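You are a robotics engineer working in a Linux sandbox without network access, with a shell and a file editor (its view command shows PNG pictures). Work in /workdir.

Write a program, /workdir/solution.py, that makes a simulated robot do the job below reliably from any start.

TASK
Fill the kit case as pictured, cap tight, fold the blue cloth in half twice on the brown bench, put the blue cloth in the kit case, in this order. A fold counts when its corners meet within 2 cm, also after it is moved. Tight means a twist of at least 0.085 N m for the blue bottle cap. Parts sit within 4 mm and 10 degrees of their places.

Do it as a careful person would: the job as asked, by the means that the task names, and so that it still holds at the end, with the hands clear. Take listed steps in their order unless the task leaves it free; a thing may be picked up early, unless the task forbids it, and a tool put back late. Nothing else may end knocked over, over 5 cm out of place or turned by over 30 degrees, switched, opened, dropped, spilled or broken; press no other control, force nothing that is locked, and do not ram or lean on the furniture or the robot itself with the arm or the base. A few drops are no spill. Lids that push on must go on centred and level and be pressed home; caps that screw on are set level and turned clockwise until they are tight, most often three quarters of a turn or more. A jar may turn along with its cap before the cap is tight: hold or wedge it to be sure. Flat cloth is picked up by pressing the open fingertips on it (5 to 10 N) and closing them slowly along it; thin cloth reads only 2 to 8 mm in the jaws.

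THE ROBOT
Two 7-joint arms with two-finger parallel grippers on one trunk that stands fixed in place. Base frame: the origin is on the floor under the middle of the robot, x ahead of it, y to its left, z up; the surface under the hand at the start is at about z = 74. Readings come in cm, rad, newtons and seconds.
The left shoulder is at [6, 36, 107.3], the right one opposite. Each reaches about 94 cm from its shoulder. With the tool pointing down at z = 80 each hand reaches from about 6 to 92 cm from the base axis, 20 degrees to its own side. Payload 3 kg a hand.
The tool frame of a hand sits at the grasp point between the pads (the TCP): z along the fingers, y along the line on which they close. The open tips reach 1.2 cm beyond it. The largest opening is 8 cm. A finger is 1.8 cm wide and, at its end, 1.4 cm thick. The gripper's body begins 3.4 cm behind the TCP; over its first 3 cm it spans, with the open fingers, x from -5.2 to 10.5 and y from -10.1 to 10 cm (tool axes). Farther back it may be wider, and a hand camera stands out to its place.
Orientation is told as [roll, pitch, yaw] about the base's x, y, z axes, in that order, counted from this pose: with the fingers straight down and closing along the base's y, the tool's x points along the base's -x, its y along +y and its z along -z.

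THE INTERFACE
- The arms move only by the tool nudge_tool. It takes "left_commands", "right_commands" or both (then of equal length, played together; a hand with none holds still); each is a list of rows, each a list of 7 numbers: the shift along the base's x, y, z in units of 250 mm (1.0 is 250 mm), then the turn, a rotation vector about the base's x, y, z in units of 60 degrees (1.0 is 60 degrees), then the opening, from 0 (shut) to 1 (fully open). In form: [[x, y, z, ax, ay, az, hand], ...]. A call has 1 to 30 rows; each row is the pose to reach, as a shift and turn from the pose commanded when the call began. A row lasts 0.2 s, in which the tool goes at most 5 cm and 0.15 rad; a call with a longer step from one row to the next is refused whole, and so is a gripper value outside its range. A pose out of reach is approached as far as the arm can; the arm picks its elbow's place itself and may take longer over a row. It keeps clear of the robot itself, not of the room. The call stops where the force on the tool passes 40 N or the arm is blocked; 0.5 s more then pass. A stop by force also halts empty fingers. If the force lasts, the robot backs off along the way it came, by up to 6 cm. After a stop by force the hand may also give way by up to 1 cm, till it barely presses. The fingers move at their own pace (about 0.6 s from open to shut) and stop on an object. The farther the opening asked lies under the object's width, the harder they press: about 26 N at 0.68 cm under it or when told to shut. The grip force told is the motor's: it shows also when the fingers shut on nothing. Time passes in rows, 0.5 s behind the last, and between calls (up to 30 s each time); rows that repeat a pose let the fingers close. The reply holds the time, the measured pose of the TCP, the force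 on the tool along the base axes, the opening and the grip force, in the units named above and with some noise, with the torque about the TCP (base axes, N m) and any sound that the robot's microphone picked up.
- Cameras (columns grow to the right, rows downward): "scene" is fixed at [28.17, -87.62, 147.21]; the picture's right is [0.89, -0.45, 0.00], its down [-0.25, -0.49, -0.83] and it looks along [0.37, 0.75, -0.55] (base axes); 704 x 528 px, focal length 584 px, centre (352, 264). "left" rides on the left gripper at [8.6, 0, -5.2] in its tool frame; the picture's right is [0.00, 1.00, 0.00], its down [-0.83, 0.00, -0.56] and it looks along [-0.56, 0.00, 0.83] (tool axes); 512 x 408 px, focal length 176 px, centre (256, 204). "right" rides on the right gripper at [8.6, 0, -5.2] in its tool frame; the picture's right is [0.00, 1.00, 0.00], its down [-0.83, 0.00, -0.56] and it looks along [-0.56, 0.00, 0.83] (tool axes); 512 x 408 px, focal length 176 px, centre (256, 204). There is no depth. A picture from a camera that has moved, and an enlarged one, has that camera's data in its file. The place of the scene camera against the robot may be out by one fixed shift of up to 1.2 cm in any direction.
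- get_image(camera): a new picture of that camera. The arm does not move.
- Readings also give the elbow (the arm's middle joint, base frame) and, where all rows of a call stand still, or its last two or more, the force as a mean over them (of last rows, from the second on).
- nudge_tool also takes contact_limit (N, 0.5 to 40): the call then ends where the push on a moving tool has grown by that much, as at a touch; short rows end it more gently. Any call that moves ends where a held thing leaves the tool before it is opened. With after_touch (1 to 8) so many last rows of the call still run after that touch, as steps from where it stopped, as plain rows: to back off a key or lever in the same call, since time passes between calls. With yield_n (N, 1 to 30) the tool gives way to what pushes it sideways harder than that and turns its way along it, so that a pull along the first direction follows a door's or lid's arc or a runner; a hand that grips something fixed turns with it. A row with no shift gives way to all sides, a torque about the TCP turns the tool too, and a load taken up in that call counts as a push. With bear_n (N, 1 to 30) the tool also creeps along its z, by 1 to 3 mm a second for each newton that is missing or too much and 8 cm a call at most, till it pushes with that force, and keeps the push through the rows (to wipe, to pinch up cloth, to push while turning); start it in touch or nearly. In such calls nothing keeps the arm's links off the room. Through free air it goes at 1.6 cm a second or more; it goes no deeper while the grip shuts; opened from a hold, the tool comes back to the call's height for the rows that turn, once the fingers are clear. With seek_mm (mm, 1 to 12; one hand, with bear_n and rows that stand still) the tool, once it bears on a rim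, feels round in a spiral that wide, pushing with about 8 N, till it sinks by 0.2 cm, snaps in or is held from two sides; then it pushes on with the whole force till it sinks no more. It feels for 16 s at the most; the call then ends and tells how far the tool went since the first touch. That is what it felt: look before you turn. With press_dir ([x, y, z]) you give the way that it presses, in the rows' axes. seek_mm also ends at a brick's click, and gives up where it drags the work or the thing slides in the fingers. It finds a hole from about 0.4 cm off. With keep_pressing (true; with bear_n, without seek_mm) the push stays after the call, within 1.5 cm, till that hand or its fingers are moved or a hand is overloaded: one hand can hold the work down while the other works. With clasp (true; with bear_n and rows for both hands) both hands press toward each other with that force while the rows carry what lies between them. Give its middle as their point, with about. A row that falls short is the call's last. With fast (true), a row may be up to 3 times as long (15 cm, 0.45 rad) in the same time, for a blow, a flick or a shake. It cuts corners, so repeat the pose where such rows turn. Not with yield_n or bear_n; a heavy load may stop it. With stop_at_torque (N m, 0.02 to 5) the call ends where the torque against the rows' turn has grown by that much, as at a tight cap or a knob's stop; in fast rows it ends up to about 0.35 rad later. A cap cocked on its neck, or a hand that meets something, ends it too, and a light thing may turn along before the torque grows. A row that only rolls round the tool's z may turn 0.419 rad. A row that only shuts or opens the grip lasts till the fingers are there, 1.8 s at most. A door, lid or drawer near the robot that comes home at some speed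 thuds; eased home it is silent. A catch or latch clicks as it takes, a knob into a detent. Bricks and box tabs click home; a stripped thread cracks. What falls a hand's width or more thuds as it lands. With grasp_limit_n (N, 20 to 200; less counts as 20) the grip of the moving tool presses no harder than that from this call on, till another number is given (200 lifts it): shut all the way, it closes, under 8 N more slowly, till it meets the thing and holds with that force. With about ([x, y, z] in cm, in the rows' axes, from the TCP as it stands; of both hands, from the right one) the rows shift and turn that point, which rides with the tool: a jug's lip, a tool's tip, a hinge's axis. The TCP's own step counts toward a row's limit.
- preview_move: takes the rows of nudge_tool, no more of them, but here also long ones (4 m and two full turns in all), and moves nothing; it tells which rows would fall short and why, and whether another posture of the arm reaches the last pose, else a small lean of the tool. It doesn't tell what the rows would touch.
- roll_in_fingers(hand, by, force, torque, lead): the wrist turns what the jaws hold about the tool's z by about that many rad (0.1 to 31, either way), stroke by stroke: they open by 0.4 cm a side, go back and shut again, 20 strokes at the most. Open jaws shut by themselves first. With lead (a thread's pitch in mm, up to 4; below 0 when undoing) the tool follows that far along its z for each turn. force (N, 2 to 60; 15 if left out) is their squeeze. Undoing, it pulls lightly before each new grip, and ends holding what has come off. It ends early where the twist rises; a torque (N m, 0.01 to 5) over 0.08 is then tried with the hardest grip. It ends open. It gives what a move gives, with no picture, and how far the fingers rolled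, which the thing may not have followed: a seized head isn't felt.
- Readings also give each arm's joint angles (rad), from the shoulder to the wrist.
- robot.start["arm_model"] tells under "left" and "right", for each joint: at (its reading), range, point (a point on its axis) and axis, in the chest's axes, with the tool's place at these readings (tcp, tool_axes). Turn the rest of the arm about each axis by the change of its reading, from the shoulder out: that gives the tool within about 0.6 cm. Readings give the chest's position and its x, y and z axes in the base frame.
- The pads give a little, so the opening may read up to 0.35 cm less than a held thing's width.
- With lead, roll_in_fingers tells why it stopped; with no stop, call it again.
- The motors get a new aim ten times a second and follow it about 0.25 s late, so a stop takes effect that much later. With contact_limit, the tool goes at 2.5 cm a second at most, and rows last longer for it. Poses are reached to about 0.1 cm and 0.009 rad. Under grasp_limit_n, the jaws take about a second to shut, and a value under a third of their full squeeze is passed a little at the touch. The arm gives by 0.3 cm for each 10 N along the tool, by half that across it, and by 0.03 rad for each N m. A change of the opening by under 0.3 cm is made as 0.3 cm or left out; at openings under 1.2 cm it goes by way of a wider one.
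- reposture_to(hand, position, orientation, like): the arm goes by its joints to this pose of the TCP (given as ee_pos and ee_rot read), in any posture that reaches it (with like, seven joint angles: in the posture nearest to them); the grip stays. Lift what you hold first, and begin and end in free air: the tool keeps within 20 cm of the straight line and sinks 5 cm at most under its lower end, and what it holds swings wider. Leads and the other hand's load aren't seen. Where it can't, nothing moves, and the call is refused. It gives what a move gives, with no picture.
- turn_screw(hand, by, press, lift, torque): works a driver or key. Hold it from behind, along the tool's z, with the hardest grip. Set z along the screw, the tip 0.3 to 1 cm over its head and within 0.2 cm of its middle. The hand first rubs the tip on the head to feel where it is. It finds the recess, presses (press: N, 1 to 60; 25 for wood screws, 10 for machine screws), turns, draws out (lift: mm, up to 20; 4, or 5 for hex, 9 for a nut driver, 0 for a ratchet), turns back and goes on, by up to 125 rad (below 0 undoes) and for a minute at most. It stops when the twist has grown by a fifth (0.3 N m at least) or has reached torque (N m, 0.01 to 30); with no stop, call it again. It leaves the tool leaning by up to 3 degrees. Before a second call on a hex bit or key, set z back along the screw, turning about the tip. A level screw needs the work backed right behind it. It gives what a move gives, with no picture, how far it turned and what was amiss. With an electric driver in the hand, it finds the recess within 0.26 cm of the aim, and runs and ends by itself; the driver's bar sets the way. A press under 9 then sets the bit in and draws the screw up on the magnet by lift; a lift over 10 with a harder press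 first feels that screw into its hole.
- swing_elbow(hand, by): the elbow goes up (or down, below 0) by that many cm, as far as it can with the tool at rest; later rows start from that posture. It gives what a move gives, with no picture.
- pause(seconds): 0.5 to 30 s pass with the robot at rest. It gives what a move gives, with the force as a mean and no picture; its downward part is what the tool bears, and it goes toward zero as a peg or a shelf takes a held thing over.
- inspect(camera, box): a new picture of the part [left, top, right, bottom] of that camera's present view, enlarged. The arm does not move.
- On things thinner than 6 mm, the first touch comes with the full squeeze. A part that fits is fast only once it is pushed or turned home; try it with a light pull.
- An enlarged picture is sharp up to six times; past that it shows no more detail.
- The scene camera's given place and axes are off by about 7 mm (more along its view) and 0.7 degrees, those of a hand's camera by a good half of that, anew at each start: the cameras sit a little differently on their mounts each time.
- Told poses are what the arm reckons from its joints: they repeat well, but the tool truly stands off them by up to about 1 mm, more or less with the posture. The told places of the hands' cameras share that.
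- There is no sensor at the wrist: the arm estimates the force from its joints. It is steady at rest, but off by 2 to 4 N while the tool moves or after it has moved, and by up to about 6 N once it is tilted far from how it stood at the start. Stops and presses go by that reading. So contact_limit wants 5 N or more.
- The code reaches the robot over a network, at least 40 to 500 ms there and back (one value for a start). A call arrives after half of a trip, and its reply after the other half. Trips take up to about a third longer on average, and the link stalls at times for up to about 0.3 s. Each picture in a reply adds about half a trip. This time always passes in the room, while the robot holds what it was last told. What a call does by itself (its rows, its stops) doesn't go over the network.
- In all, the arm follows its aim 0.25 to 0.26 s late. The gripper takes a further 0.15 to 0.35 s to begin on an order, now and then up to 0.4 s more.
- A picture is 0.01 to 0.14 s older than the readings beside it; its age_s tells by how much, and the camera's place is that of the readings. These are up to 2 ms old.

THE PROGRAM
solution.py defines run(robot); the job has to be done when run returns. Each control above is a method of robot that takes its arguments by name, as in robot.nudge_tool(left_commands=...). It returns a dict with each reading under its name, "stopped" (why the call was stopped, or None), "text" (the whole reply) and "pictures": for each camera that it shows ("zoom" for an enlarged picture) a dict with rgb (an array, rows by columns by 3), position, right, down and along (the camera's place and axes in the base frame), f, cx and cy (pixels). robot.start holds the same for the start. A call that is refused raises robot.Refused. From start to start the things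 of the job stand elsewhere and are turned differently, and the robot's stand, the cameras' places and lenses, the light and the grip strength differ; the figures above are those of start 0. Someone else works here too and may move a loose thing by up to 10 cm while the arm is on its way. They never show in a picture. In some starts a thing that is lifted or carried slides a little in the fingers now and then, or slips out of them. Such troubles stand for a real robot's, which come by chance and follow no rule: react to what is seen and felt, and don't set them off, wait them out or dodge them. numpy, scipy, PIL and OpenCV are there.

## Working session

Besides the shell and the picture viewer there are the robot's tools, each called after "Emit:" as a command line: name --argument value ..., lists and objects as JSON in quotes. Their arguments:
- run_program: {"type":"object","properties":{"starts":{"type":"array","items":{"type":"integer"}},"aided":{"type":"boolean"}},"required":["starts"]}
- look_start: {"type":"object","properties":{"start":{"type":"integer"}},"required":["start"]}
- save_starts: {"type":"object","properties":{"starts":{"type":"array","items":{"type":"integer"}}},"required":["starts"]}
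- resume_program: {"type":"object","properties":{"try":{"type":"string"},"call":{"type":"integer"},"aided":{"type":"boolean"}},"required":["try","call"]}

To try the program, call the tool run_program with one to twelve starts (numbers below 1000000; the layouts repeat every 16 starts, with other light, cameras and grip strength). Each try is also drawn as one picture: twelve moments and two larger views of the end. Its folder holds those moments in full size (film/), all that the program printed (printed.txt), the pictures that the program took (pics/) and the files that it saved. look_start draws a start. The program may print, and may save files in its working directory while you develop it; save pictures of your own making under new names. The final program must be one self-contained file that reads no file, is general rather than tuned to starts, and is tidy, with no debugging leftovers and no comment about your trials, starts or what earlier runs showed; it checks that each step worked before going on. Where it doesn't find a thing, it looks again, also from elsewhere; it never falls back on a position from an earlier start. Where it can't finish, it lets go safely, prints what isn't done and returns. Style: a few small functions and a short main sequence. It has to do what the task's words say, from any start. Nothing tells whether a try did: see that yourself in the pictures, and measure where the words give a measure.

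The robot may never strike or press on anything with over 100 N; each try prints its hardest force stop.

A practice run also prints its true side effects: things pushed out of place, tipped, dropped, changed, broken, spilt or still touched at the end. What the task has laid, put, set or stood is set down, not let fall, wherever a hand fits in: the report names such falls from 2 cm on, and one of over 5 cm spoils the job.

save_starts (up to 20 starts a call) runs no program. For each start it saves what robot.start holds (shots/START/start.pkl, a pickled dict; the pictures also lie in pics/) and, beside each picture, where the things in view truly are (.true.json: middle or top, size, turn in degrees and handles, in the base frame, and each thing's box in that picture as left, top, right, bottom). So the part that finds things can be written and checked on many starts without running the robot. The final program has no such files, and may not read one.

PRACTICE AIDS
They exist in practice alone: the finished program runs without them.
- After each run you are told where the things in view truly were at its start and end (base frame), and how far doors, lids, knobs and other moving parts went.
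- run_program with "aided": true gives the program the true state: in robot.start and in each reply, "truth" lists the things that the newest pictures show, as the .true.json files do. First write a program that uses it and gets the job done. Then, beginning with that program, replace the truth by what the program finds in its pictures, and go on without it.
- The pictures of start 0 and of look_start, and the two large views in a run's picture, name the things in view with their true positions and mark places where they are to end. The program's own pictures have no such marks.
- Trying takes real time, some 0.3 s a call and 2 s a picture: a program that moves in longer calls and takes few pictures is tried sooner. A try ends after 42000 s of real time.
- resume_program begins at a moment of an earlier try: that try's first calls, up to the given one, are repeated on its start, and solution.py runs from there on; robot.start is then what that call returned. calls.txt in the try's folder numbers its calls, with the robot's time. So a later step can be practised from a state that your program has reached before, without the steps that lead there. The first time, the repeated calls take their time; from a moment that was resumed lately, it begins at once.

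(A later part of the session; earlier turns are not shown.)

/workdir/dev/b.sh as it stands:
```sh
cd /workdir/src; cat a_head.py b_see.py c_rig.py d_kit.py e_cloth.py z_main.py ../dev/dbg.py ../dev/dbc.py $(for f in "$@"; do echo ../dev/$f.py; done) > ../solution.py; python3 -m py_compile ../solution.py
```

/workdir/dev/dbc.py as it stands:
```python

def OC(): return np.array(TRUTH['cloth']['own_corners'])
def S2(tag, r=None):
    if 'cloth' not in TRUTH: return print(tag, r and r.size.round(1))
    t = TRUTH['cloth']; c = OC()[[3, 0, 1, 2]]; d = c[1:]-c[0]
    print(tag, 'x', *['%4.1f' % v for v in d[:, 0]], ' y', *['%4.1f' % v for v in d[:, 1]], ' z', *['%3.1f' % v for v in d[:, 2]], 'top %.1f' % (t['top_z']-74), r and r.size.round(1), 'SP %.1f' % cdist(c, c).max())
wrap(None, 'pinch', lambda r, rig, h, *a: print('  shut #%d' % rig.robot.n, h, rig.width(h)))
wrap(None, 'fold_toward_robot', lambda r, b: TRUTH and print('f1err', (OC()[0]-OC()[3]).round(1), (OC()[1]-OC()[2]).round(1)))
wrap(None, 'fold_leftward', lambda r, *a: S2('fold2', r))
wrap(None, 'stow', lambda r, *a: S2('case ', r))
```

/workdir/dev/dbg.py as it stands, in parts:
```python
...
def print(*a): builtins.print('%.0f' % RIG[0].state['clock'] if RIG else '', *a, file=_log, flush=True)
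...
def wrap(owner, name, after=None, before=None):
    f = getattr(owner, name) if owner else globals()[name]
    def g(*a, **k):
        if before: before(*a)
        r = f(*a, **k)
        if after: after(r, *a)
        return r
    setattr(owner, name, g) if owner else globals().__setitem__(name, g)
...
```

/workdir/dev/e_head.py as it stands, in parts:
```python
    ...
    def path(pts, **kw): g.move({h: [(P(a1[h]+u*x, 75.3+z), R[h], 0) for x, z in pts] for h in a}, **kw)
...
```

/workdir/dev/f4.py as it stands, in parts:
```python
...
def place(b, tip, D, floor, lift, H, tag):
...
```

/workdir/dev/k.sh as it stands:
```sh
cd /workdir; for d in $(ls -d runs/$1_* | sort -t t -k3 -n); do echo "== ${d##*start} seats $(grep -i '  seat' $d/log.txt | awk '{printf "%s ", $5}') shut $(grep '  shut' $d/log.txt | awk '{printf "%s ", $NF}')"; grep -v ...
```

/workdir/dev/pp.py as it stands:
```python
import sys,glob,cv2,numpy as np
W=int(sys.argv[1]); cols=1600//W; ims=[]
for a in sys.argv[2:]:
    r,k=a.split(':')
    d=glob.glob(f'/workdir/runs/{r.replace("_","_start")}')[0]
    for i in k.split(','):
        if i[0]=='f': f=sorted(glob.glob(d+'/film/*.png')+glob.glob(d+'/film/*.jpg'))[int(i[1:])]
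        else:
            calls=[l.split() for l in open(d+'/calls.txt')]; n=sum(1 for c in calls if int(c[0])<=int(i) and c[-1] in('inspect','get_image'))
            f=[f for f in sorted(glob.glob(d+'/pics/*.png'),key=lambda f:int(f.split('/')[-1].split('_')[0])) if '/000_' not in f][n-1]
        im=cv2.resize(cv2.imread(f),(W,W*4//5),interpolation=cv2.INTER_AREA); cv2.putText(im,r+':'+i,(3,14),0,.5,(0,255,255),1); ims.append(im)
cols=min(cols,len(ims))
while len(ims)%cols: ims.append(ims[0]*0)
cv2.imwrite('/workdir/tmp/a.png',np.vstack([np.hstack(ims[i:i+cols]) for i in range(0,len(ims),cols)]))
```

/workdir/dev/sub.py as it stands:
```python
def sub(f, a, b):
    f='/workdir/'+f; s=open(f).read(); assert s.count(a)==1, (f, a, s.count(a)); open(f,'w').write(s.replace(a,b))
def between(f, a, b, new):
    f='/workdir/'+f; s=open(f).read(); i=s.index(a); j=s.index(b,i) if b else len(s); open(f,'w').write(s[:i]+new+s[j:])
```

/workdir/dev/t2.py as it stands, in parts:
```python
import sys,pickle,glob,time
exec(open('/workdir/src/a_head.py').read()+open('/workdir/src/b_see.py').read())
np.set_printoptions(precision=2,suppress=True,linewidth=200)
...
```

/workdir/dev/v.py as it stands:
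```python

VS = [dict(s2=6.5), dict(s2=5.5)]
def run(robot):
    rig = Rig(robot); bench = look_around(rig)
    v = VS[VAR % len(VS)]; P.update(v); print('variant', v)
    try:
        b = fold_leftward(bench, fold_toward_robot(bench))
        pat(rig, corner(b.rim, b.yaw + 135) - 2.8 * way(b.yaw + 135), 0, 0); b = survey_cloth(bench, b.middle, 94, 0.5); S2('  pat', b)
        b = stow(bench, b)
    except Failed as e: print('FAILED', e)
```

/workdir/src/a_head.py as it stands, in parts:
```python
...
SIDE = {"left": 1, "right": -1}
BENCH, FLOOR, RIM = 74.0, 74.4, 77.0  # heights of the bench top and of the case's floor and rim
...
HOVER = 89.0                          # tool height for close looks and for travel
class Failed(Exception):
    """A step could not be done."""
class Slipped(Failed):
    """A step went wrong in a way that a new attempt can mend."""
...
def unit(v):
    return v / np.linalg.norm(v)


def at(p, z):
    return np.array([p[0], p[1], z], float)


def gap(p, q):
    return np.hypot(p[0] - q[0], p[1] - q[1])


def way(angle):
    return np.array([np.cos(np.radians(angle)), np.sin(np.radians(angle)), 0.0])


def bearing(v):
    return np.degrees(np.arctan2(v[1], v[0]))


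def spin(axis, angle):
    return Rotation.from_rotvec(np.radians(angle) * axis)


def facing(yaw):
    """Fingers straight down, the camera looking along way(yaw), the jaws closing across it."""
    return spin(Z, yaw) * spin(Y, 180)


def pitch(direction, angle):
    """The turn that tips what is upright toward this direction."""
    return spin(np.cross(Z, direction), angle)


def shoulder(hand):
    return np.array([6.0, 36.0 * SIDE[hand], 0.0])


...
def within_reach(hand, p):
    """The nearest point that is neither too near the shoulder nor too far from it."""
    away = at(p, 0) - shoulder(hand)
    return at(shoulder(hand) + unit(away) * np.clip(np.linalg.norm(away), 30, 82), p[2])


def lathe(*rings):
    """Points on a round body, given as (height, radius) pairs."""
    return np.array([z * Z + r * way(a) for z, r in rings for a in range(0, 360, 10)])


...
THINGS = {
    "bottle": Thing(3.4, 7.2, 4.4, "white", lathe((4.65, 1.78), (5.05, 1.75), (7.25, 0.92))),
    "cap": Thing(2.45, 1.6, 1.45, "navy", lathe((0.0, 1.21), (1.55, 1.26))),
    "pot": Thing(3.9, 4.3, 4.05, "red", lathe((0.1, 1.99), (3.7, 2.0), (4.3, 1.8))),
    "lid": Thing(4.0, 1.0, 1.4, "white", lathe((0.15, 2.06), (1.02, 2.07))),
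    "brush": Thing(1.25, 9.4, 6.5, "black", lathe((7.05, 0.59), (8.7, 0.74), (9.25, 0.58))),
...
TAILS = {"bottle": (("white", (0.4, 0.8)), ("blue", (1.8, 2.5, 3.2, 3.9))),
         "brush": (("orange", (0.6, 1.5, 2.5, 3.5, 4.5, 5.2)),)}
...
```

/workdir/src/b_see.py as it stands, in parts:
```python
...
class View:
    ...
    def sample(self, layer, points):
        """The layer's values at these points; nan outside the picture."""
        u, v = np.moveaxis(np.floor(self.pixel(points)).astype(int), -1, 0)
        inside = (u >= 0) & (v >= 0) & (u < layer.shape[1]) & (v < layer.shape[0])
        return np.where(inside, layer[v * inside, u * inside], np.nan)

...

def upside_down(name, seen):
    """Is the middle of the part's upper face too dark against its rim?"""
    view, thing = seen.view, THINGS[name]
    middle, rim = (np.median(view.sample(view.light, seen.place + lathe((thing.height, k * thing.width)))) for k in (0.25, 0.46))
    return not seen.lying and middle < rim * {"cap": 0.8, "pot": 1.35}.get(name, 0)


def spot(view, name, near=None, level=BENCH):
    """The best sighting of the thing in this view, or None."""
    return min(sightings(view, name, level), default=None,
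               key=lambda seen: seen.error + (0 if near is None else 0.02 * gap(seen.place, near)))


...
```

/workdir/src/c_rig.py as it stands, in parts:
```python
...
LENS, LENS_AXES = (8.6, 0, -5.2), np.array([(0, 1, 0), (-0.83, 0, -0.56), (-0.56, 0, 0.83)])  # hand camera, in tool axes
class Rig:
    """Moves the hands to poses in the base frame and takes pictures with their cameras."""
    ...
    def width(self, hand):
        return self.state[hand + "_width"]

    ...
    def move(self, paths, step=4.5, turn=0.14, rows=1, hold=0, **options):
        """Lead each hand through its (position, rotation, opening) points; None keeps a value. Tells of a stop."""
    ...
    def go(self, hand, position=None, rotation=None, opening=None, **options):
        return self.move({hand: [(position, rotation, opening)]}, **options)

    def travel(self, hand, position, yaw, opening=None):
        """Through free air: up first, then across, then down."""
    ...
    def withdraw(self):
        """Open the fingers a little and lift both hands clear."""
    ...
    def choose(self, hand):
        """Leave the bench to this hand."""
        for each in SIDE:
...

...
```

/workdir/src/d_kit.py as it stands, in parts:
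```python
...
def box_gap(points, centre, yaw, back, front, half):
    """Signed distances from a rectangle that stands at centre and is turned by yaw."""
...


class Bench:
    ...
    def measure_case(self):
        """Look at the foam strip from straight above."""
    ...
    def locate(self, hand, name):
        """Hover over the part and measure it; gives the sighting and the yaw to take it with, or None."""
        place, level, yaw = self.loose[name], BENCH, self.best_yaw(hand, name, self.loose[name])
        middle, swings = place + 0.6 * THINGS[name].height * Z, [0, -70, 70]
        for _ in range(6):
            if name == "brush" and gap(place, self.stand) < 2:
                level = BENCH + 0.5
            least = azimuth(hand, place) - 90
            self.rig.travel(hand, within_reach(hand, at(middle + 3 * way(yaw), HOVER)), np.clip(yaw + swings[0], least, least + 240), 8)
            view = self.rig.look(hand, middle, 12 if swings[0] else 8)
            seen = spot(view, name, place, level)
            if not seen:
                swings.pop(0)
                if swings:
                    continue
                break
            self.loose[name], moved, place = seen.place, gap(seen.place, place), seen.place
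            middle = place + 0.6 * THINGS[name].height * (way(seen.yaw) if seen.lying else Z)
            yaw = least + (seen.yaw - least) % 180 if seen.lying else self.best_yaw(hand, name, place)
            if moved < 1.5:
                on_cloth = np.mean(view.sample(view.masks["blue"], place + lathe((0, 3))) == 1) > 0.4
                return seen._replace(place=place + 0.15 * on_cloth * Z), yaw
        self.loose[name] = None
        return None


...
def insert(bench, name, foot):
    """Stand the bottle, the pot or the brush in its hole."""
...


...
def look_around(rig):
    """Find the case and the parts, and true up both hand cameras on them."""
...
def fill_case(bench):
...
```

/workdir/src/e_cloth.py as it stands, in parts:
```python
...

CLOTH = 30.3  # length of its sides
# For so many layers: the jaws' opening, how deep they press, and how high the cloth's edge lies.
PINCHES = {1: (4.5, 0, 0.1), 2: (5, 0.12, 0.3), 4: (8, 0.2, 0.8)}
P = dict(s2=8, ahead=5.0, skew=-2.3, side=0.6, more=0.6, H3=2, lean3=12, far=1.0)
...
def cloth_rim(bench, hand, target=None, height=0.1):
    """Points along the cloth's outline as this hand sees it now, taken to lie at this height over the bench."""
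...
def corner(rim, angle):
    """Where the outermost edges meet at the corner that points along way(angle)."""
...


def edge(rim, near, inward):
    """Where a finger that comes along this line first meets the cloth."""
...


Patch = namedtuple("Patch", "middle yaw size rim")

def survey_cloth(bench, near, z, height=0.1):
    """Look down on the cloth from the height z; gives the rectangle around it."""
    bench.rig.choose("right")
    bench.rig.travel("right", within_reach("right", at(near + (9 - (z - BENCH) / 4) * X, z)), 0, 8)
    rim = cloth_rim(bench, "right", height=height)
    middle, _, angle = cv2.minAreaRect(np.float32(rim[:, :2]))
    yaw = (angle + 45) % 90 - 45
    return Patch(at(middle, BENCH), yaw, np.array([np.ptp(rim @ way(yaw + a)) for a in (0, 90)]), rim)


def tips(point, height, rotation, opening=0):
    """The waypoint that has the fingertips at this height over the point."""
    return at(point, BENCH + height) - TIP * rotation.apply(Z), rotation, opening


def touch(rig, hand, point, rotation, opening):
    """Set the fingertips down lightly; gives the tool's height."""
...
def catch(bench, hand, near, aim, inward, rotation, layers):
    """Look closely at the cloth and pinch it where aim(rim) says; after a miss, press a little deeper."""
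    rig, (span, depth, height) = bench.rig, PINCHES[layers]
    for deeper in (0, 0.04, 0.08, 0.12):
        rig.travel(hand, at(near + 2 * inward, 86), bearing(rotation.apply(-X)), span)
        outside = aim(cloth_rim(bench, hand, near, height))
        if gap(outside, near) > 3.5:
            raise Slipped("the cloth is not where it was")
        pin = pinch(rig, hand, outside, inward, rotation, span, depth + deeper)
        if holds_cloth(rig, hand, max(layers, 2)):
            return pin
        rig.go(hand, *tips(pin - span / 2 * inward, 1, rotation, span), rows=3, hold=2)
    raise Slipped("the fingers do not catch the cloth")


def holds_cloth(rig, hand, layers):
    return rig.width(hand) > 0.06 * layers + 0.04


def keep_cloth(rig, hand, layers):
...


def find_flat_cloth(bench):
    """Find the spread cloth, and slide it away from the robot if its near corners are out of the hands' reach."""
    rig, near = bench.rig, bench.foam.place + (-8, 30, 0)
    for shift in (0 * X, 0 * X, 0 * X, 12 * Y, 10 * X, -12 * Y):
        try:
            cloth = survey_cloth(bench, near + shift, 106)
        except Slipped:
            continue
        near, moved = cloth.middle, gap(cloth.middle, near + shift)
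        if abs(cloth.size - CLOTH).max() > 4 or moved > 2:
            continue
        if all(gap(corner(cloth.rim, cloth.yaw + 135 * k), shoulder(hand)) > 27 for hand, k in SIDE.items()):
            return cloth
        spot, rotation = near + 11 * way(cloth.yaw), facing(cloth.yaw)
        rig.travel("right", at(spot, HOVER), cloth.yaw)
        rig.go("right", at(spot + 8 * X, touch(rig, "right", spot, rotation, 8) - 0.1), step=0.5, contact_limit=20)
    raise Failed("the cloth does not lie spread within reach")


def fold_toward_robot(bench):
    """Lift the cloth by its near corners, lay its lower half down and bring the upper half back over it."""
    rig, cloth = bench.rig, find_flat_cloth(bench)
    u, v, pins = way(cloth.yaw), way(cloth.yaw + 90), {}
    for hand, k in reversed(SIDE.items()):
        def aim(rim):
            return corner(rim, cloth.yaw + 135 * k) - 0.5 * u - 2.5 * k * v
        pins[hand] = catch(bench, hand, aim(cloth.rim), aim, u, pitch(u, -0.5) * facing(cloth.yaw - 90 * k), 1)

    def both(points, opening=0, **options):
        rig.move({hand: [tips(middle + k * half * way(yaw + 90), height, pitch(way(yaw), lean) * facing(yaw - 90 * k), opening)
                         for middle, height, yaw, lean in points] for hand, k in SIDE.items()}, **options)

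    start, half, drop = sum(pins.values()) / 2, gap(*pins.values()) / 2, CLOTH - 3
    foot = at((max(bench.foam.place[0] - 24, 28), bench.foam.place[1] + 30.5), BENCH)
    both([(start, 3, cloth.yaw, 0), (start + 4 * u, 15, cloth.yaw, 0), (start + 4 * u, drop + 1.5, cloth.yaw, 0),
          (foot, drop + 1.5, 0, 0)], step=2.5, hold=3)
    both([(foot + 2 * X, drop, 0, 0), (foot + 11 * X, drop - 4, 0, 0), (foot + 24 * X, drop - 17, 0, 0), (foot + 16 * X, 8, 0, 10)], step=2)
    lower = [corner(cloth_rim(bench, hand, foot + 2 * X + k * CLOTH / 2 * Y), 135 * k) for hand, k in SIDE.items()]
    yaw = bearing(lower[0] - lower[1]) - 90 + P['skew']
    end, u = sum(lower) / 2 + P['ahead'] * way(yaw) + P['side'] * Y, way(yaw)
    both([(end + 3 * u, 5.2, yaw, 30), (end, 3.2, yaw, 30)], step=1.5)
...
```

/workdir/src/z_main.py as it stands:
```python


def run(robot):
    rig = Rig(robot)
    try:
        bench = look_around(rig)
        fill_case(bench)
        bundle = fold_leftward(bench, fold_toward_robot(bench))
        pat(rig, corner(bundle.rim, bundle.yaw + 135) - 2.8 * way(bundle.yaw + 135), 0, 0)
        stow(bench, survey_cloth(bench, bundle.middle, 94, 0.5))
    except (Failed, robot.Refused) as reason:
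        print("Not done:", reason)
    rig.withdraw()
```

```bash
cd /workdir && sh dev/k.sh 067
```

```text
== 11 seats  shut 
  ud #34 cap False 0.01 False 0 [0.75 0.74 0.74 0.75 0.75 0.75 0.75 0.71]
  ud #64 cap False 0.01 True 180 [0.37 0.35 0.29 0.28 0.64 0.74 0.73 0.73]
locate #78 left cap [ 0.13 -0.73] -79 LYING 101
  ud #78 cap True 0.02 False 90 [0.78 0.73 0.75 0.75 0.73 0.76 0.76 0.78]
  ud #103 cap False 0.01 True 180 [0.36 0.36 0.33 0.26 0.62 0.7  0.7  0.69]
  ud #135 cap False 0.01 False 0 [0.68 0.69 0.69 0.69 0.69 0.69 0.69 0.66]
  ud #139 lid False 0.01 False 0 [2.29 2.29 2.28 2.29 2.31 2.31 2.31 2.3 ]
  ud #173 lid False 0.01 False 180 [2.13 2.07 1.95 1.67 1.36 1.39 2.1  2.31]
FAILED the lid is not in the fingers lid [62.7, 38.4, 74.5] tilt 180 yaw -161.0
  ud #186 pot False 0.01 False 0 [1.85 1.83 1.84 1.84 1.83 0.81 0.66 0.61]
  ud #221 pot False 0.07 True 180 [0.83 0.83 0.83 0.84 0.84 0.83 0.84 0.87]
locate #236 left pot [1.02 1.93] 61 LYING 241
  ud #236 pot True 0.02 False 90 [0.8  0.78 0.78 0.8  0.81 0.82 0.83 0.83]
  ud #262 pot False 0.01 False 0 [2.   2.01 2.01 2.02 1.99 0.86 0.72 0.67]
== 13 seats  shut 
  ud #41 cap False 0.02 False 0 [0.73 0.74 0.74 0.74 0.74 0.74 0.73 0.7 ]
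  ud #72 cap False 0.02 True 180 [0.34 0.31 0.25 0.27 0.59 0.71 0.71 0.71]
locate #86 left cap [ 0.13 -0.64] -74 LYING 106
  ud #86 cap True 0.03 False 90 [0.78 0.76 0.78 0.79 0.79 0.79 0.79 0.8 ]
  ud #112 cap False 0.02 True 180 [0.34 0.31 0.24 0.28 0.58 0.72 0.72 0.72]
  ud #144 cap False 0.02 False 0 [0.71 0.71 0.71 0.71 0.71 0.71 0.71 0.69]
  ud #148 lid False 0.01 False 0 [2.27 2.28 2.28 2.29 2.29 2.3  2.29 2.28]
FAILED the lid is not in the fingers lid [62.2, 41.9, 76.1] tilt 88 yaw 11.0
  ud #177 pot False 0.03 False 0 [1.9  1.9  1.89 1.89 1.9  0.85 0.74 0.65]
  ud #210 pot False 0.09 True 0 [0.84 0.84 0.83 0.83 0.84 0.83 0.81 0.85]
locate #234 left pot NONE pot [53.9, 23.8, 76.1] tilt 0 yaw -135.0
FAILED cannot unpack non-iterable NoneType object pot [53.9, 23.8, 76.1] tilt 0 yaw -135.0
== 224 seats  shut 
  ud #35 cap False 0.01 False 0 [0.73 0.73 0.73 0.72 0.73 0.73 0.73 0.69]
  ud #70 cap False 0.01 True 180 [0.35 0.33 0.27 0.26 0.62 0.72 0.73 0.72]
locate #84 left cap [ 0.38 -0.67] 117 LYING 118
  ud #84 cap True 0.03 False 90 [0.74 0.79 0.81 0.83 0.82 0.85 0.84 0.86]
  ud #110 cap False 0.01 True 180 [0.4  0.38 0.34 0.27 0.62 0.7  0.71 0.7 ]
  ud #143 cap False 0.02 False 0 [0.7  0.69 0.69 0.69 0.7  0.7  0.69 0.66]
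  ud #146 lid False 0.01 False 0 [2.24 2.24 2.26 2.26 2.28 2.28 2.28 2.28]
FAILED the lid is not in the fingers lid [46.6, 26.5, 74.5] tilt 180 yaw -11.0
  ud #179 pot False 0.01 False 0 [1.76 1.77 1.76 1.77 1.78 0.72 0.63 0.61]
FAILED the pot is not in the fingers pot [35.8, 42.3, 76.1] tilt 0 yaw 57.0
```

```bash
cd /workdir && python3 dev/pp.py 400 067_13:210,230,232,234,f9,f10,f11 067_224:179,f10,f11 067_11:221,236; tail -n 12 runs/067_start224/calls.txt; sed -n 146,178p runs/067_start224/calls.txt | tr '\n' ';'
```

```text
177 340.3 s reposture_to
178 343.0 s nudge_tool
179 343.2 s inspect
180 344.8 s nudge_tool
181 349.0 s nudge_tool
182 349.9 s nudge_tool
183 350.8 s nudge_tool
184 351.7 s nudge_tool
185 352.6 s nudge_tool
186 354.3 s nudge_tool
187 355.4 s nudge_tool
188 357.3 s nudge_tool
146 277.3 s inspect;147 279.4 s nudge_tool;148 284.7 s nudge_tool;149 285.6 s nudge_tool;150 286.7 s nudge_tool;151 287.6 s nudge_tool;152 288.5 s nudge_tool;153 289.8 s nudge_tool;154 294.2 s nudge_tool;155 295.1 s nudge_tool;156 296.0 s nudge_tool;157 296.9 s nudge_tool;158 297.8 s nudge_tool;159 300.9 s nudge_tool;160 302.6 s nudge_tool;161 305.1 s nudge_tool;162 306.0 s nudge_tool;163 306.9 s nudge_tool;164 307.8 s nudge_tool;165 308.7 s nudge_tool;166 310.5 s nudge_tool;167 314.5 s nudge_tool;168 318.2 s nudge_tool;169 319.9 s nudge_tool;170 323.6 s nudge_tool;171 324.5 s nudge_tool;172 326.0 s nudge_tool;173 329.1 s nudge_tool;174 330.4 s nudge_tool;175 332.4 s nudge_tool;176 336.5 s nudge_tool;177 340.3 s reposture_to;178 343.0 s nudge_tool;
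```

View /workdir/tmp/a.png

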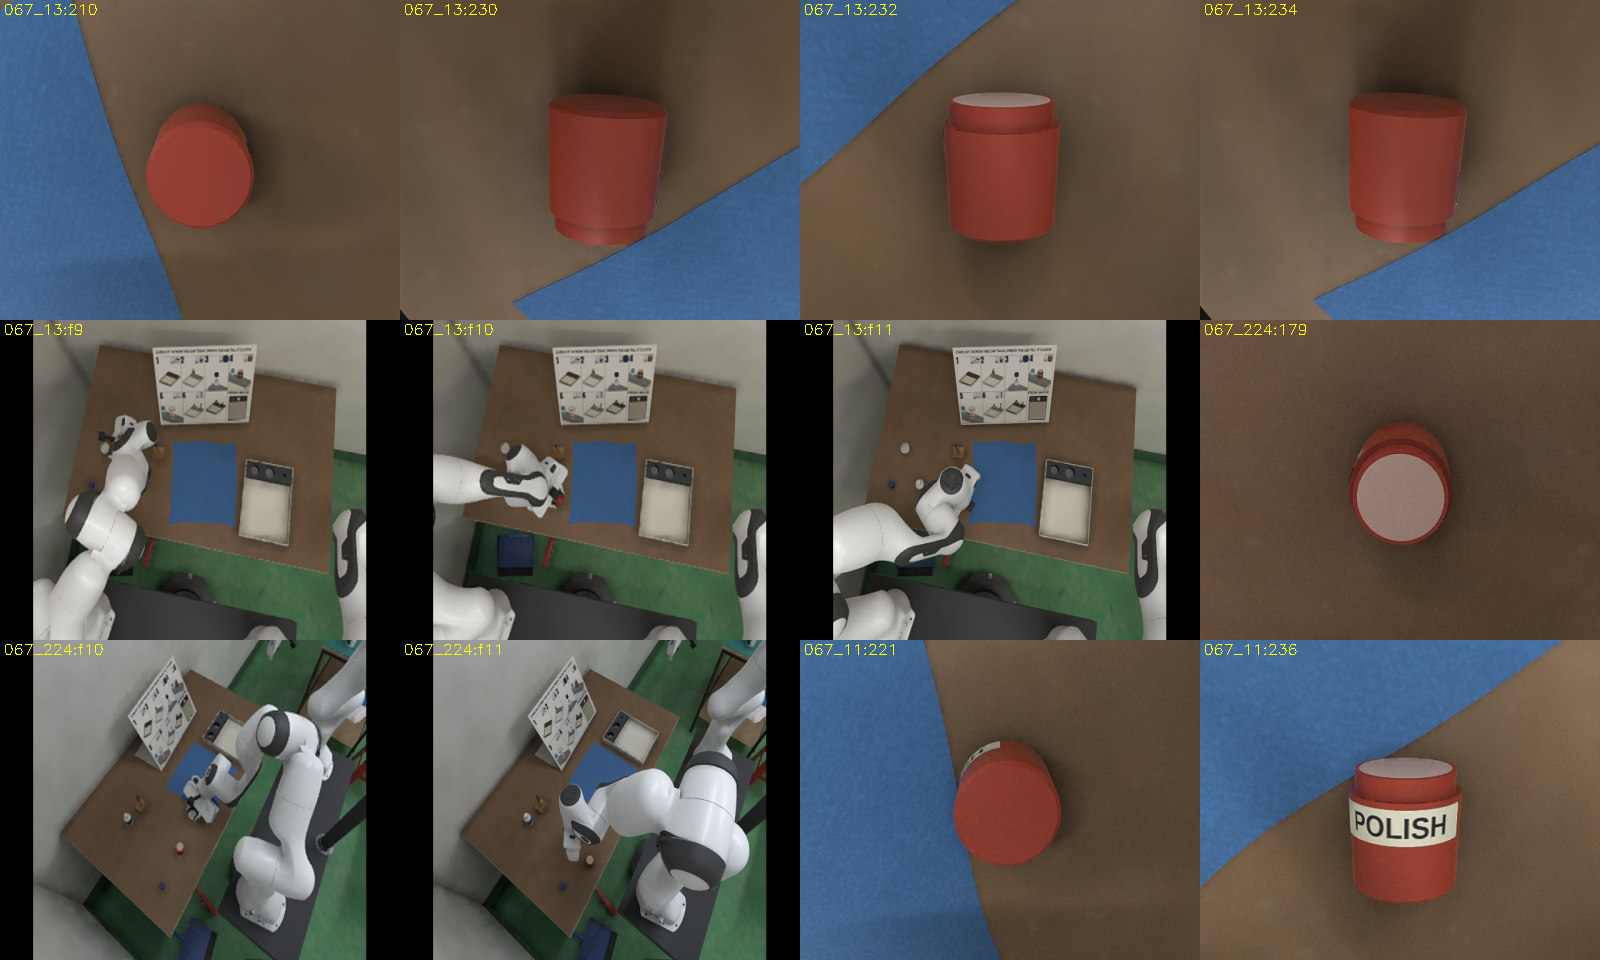

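```bash
cd /workdir && cat > /tmp/e.py <<'EOF'
import sys; sys.path.insert(0,'dev')
from sub import *
between('src/b_see.py','def upside_down','def spot','''def upside_down(name, seen):
    """Upright, the cap and the lid show a plain top and the pot shows its pale polish."""
    view, thing = seen.view, THINGS[name]
    rings = [np.median(view.sample(view.light, seen.place + lathe((thing.height, k * thing.width)))) for k in (0.1, 0.3, 0.4, 0.45)]
    return not seen.lying and name not in TAILS and (min(rings) > 0.75 * max(rings)) == (name == "pot")


''')
sub('src/d_kit.py','''            self.loose[name], moved, place = seen.place, gap(seen.place, place), seen.place
            middle = place''','''            self.loose[name], place, before = seen.place, seen.place, middle
            middle = place''')
sub('src/d_kit.py','if moved < 1.5:','if gap(middle, before) < 1.5:')
EOF
cat dev/sub.py; python3 /tmp/e.py; grep -n "def upside_down" -A8 src/b_see.py; cp src/e_cloth.py dev/e_cloth_v2.py; sh dev/k.sh 064 'f1err|fold2|case ' | cut -c1-120
```

```text
def sub(f, a, b):
    f='/workdir/'+f; s=open(f).read(); assert s.count(a)==1, (f, a, s.count(a)); open(f,'w').write(s.replace(a,b))
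def between(f, a, b, new):
    f='/workdir/'+f; s=open(f).read(); i=s.index(a); j=s.index(b,i) if b else len(s); open(f,'w').write(s[:i]+new+s[j:])
155:def upside_down(name, seen):
156-    """Upright, the cap and the lid show a plain top and the pot shows its pale polish."""
157-    view, thing = seen.view, THINGS[name]
158-    rings = [np.median(view.sample(view.light, seen.place + lathe((thing.height, k * thing.width)))) for k in (0.1, 0.3, 0.4, 0.45)]
159-    return not seen.lying and name not in TAILS and (min(rings) > 0.75 * max(rings)) == (name == "pot")
160-
161-
162-def spot(view, name, near=None, level=BENCH):
163-    """The best sighting of the thing in this view, or None."""
== 3 seats 1 1 1 1 1  shut 
== 9 seats 1 1 1 8 2  shut 0.23 0.23 0.32 0.38 
f1err [0.2 0.4 0.2] [-0.6  1.4  0. ]
fold2 x -0.1  0.3  0.8  y  0.8  1.0  0.3  z 0.1 1.1 1.2 top 2.8 [15.7 16. ] SP 1.5
case  x -0.7  0.2  0.2  y  0.3  0.5 -1.1  z 0.1 1.1 0.9 top 4.2 [15.5 15.5] SP 1.8
== 209 seats 1 1 1 1 1  shut 
== 215 seats 1 5 5 1 1  shut 0.18 0.0 0.18 0.36 0.4 
f1err [0.5 0.4 0.2] [-0.1  1.3  0.2]
fold2 x  0.4 -0.1  0.2  y  0.6  1.9  1.6  z 0.0 0.7 0.7 top 3.5 [15.9 16.5] SP 2.0
case  x -0.3 -0.1  0.2  y -0.1  1.3  0.0  z 0.2 0.7 0.7 top 4.3 [15.3 15.9] SP 1.5
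== 216 seats 1 1 1 1 2  shut 0.21 0.18 0.32 0.46 
f1err [1.1 0.  0.8] [-0.1  1.4  0.1]
fold2 x  0.9  0.2  0.5  y  0.2  1.5  1.4  z 0.4 1.6 1.4 top 3.8 [16.3 16. ] SP 2.2
case  x  0.2  0.2 -0.1  y  0.0  1.8  0.7  z 0.4 1.0 0.9 top 5.4 [16.1 15.7] SP 2.1
== 224 seats 1 3 3 3 3  shut 0.23 0.23 1.08 0.32 
f1err [0.8 0.5 0.2] [-0.3  1.5  0. ]
fold2 x  0.6  0.7  0.6  y  0.6  0.0 -0.6  z 0.0 1.0 1.1 top 4.5 [15.5 15.6] SP 1.6
case  x -0.4  0.0 -0.2  y -0.2 -0.3 -1.5  z 0.3 0.8 0.6 top 4.6 [15.4 15. ] SP 1.6
== 226 seats 1 1 1 1 1  shut 0.21 0.21 0.93 0.4 
f1err [0.5 0.5 0.1] [-0.2  1.2  0. ]
fold2 x  0.4 -0.4 -0.1  y  0.7  1.5  1.5  z 0.0 1.0 0.9 top 3.2 [16.2 17. ] SP 1.8
case  x -0.1 -1.3 -1.7  y  0.1  0.6 -0.6  z 0.1 0.3 0.4 top 4.6 [16.3 16. ] SP 1.8
== 228 seats 1 23 23 0 23 23  shut 
== 229 seats 0 0 0 0 0 0 0  shut 
== 234 seats 1 1 1 23 1  shut 0.22 0.22 0.34 0.36 
f1err [0.5 0.3 0.1] [0.6 0.8 0.2]
fold2 x  0.4  0.0 -0.1  y  0.3  0.4  0.1  z 0.0 0.9 0.9 top 2.9 [16.1 16.1] SP 1.0
case  x  0.0  0.1 -0.4  y  0.1  0.1 -1.2  z 0.1 0.5 0.6 top 4.4 [15.4 15.1] SP 1.4
== 236 seats  shut 
== 238 seats 1 23 1 1 1 1 2  shut 
```

```bash
cd /workdir && cat > /tmp/e.py <<'EOF'
import sys; sys.path.insert(0,'dev')
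from sub import *
f='src/e_cloth.py'
between(f,'def survey_cloth','def tips','''def survey_cloth(bench, near, size, height):
    """Look straight down on the cloth, which should be of about this size; gives the rectangle around it."""
    rig, z = bench.rig, 82 + 0.8 * max(size)
    rig.choose("right")
    for shift in (0 * X, 0 * X, 0 * X, 12 * Y, 10 * X, -12 * Y, 0 * X):
        rig.travel("right", within_reach("right", at(near + shift + (9 - (z - BENCH) / 4) * X, z)), 0, 8)
        with suppress(Slipped):
            rim = cloth_rim(bench, "right", height=height)
            middle, _, angle = cv2.minAreaRect(np.float32(rim[:, :2]))
            yaw, moved, near = (angle + 45) % 90 - 45, gap(middle, near + shift), at(middle, BENCH)
            sides = np.array([np.ptp(rim @ way(yaw + a)) for a in (0, 90)])
            if moved < 2.5 and abs(sides - size).max() < 3.5:
                return Patch(near, yaw, sides, rim)
    raise Failed("the cloth does not lie as it should")


''')
between(f,'def find_flat_cloth',None,'''def find_flat_cloth(bench):
    """Find the spread cloth, and slide it away from the robot if its near corners are out of the hands' reach."""
    rig, near = bench.rig, bench.foam.place + (-8, 30, 0)
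    for _ in range(3):
        cloth = survey_cloth(bench, near, (CLOTH, CLOTH), 0.1)
        if all(gap(corner(cloth.rim, cloth.yaw + 135 * k), shoulder(hand)) > 27 for hand, k in SIDE.items()):
            return cloth
        near, point = cloth.middle + 8 * X, cloth.middle + 11 * way(cloth.yaw)
        rig.travel("right", at(point, HOVER), cloth.yaw)
        rig.go("right", at(point + 8 * X, touch(rig, "right", point, facing(cloth.yaw), 8) - 0.1), step=0.5, contact_limit=20)
    raise Failed("the cloth is out of reach")


def fold_toward_robot(bench):
    """Lift the cloth by its near corners, lay its lower half down and bring the upper half back over it."""
    rig, cloth = bench.rig, find_flat_cloth(bench)
    u, v, pins = way(cloth.yaw), way(cloth.yaw + 90), {}
    for hand, k in reversed(SIDE.items()):
        def aim(rim):
            return corner(rim, cloth.yaw + 135 * k) - 0.5 * u - 2.5 * k * v
        pins[hand] = catch(bench, hand, aim(cloth.rim), aim, u, pitch(u, -0.5) * facing(cloth.yaw - 90 * k), 1)

    def both(points, opening=0, **options):
        rig.move({hand: [tips(middle + k * half * way(yaw + 90), height, pitch(way(yaw), lean) * facing(yaw - 90 * k), opening)
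                         for middle, height, yaw, lean in points] for hand, k in SIDE.items()}, **options)
        if not opening:
            keep_cloth(rig, *SIDE)

    start, half, drop = sum(pins.values()) / 2, gap(*pins.values()) / 2, CLOTH - 3
    foot = at((max(bench.foam.place[0] - 24, 28), bench.foam.place[1] + 30.5), BENCH)
    both([(start, 3, cloth.yaw, 0)], step=2.5)
    both([(start + 4 * u, 15, cloth.yaw, 0), (start + 4 * u, drop + 1.5, cloth.yaw, 0), (foot, drop + 1.5, 0, 0)], step=2.5, hold=3)
    both([(foot + 2 * X, drop, 0, 0), (foot + 11 * X, drop - 4, 0, 0), (foot + 24 * X, drop - 17, 0, 0), (foot + 16 * X, 8, 0, 10)], step=2)
    ends = [corner(cloth_rim(bench, hand, foot + 2 * X + k * CLOTH / 2 * Y), 135 * k) for hand, k in SIDE.items()]
    yaw = bearing(ends[0] - ends[1]) - 90 + P['skew']
    end, u = sum(ends) / 2 + P['ahead'] * way(yaw) + P['side'] * Y, way(yaw)
    both([(end + 3 * u, 5.2, yaw, 30), (end, 3.2, yaw, 30)], step=1.5)
    both([(end - 3 * u, 3.2, yaw, 30)], 6, rows=2, hold=2)
    both([(end - 3 * u, 14, yaw, 0)], 6, step=2)
    return sum(ends) / 2 + CLOTH / 4 * u


def near_corners(bench, cloth):
    """The two corners toward the robot, left one first, each seen from straight above."""
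    ends = []
    for angle in (cloth.yaw + 135, cloth.yaw - 135):
        rough = corner(cloth.rim, angle)
        bench.rig.travel("left", at(rough + LENS[0] * way(cloth.yaw), 86), cloth.yaw, 8)
        ends.append(corner(cloth_rim(bench, "left", rough - 3 * way(angle), 0.3), angle))
    return ends


def fold_leftward(bench, middle):
    """Take both layers at the right end and turn them over onto the left end."""
    rig, cloth = bench.rig, survey_cloth(bench, middle, (CLOTH / 2, CLOTH), 0.3)
    rig.choose("left")
    ends = near_corners(bench, cloth)
    v = unit(ends[0] - ends[1])
    u = np.cross(v, Z)
    hinge, near, rotation = sum(ends) / 2 + P['s2'] * u, ends[1] + P['s2'] * u, facing(bearing(u))
    pin = catch(bench, "left", near, lambda rim: edge(rim, near, v) - 0.4 * v, v, pitch(v, -1.5) * rotation, 2)
    radius = gap(pin, hinge) - 0.5

    def swing(centre, *stages):
        rig.move({"left": [tips(centre - radius * way(angle)[0] * v, 0.45 + radius * way(angle)[1], pitch(v, lean) * rotation)
                           for angle, lean in stages]}, step=1.5)

    swing(hinge, (15, -10), (30, -25), (50, -35), (70, -35), (90, -30))
    keep_cloth(rig, "left")
    swing(hinge + P['more'] * v, (110, -20), (130, -10), (150, 0), (165, 5), (176, 10))
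    end = rig.aim["left"][0]
    rig.go("left", end + 2 * v + 0.2 * Z, rotation, 4, rows=4, hold=2)
    rig.move({"left": [tips(end + out * v, height, rotation, 4) for out, height in ((4, 1.2), (4, 4), (0, 11))]}, step=1.2)
    return smooth(bench, hinge + CLOTH / 4 * v)


def smooth(bench, middle):
    """Pat the bundle's loose corners down; gives its middle."""
    bundle = survey_cloth(bench, middle, BUNDLE, 0.5)
    point = corner(bundle.rim, bundle.yaw + 135) - 2.8 * way(bundle.yaw + 135)
    bench.rig.move({"right": [tips(point, height, facing(0), 1.5) for height in (7, 5, 4, 3, 2, 1.3, 0.8, 0.5, 0.35)]}, hold=3)
    return bundle.middle


def stow(bench, middle):
    """Take the bundle at its last crease, trail its loose edges over the rim and lay it on the case's floor."""
    bench.measure_case()
    rig, yaw, bundle = bench.rig, bench.foam.yaw, survey_cloth(bench, middle, BUNDLE, 0.5)
    u, v, taken = way(bundle.yaw), way(bundle.yaw + 90), facing(bundle.yaw)
    near = corner(bundle.rim, bundle.yaw + 135) + CLOTH / 4 * u - CLOTH / 2 * v
    pin = catch(bench, "right", near, lambda rim: edge(rim, near, v) - 0.3 * v, v, taken, 4)
    home, rotation, trail = bench.foam.place - 13.35 * way(yaw), facing(yaw), way(yaw + 90)
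    end = home + spin(Z, yaw - bundle.yaw).apply(pin - bundle.middle) - P['far'] * trail
    rig.move({"right": [tips(pin, 3, taken), tips(pin + 2.5 * v, 11.5, taken), tips(end + 16.5 * trail, 11.5, rotation)]}, step=1.5)
    keep_cloth(rig, "right")
    H = P['H3'] + 0.4; leaning = pitch(trail, P['lean3']) * rotation
    rig.move({"right": [tips(end + 12.5 * trail, 6, rotation), tips(end + 5 * trail, 5, rotation),
                        tips(end + trail, H + 0.6, leaning), tips(end, H, leaning)]}, step=1.2)
    rig.go("right", *tips(end - 3 * trail, H, leaning, 7), rows=4, hold=2)
    rig.go("right", *tips(end - 3 * trail, 12, rotation, 7), step=1.5)
    bundle = survey_cloth(bench, home, BUNDLE, 0.9)
    if box_gap(bundle.rim, home, yaw, *[COMPARTMENT / 2] * 3).max() > 1:
        raise Failed("the cloth hangs over the case's rim")
    return bundle
''')
between(f,'def holds_cloth','def find_flat','''def keep_cloth(rig, *hands):
    if min(map(rig.width, hands)) < 0.08:
        raise Slipped("the cloth is not in the fingers")


''')
sub(f,'if holds_cloth(rig, hand, max(layers, 2)):','if rig.width(hand) > 0.06 * max(layers, 2) + 0.04:')
sub(f,'''CLOTH = 30.3  # length of its sides
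''','''CLOTH, BUNDLE, COMPARTMENT = 30.3, (15.8, 15.8), 20.7  # sides of the spread cloth, the folded one and its place in the case
''')
open('src/z_main.py','w').write('''

def attempt(step, bench, *arguments):
    """Do a step with the cloth; after a slip, look again and start it over."""
    for _ in range(4):
        try:
            return step(bench, *arguments)
        except Slipped as trouble:
            print(f"Trying again: {trouble}.")
            bench.rig.withdraw()
    raise Failed("the cloth keeps slipping away")


def run(robot):
    rig = Rig(robot)
    undone = ["filling the case", "the first fold", "the second fold", "putting the cloth in the case"]
    try:
        bench = look_around(rig)
        fill_case(bench)
        undone.pop(0)
        middle = attempt(fold_toward_robot, bench)
        undone.pop(0)
        middle = attempt(fold_leftward, bench, middle)
        undone.pop(0)
        attempt(stow, bench, middle)
        print("The job is done.")
    except (Failed, robot.Refused) as reason:
        print(f"Stopped, as {reason}. Not done: {', '.join(undone)}.")
    rig.withdraw()
''')
open('dev/v.py','w').write('''
VS = [dict()]
def run(robot):
    rig = Rig(robot); bench = look_around(rig)
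    v = VS[VAR % len(VS)]; P.update(v); v and print('variant', v)
    try:
        attempt(stow, bench, attempt(fold_leftward, bench, attempt(fold_toward_robot, bench)))
    except Failed as e: print('FAILED', e)
''')
between('dev/dbc.py',"wrap(None, 'fold_toward_robot'",None,'''def _sv(r, b, near, size, h):
    if h == 0.3: print('f1err', *((OC()[0]-OC()[3]).round(1), (OC()[1]-OC()[2]).round(1)) if TRUTH else (), r.size.round(1))
    if h > 0.4: S2('case ' if h > 0.8 else 'fold2', r)
wrap(None, 'survey_cloth', _sv)
wrap(None, 'keep_cloth', None, lambda rig, *h: (rig.state['stopped'] or min(map(rig.width, h)) < 0.15) and print('keep #%d' % rig.robot.n, [rig.width(k) for k in h]))
''')
EOF
python3 /tmp/e.py; sh dev/b.sh v; grep -h "left the tool" runs/0[3-6]*/log.txt | wc -l; grep -l "left the tool" runs/0[3-6]*/log.txt | while read f; do grep -B1 -A1 "left the tool" $f | grep -A2 shut | sed "s|^|$f |" | cut -c1-170; done | tail -20
```

```text
22
runs/044_start124/log.txt 110   shut A(0.6, 0.5, 0.15, 3) 0.7 0.7 75.34 75.37 STOP
runs/044_start124/log.txt 110 STOP #59 stopped in row 5 (right hand): the held thing left the tool; the commanded pose is now the measured one
runs/044_start124/log.txt 121   shut A(-0.4, 1, 0.1, 4.5) 0.42 0.83 75.30 75.32 
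```

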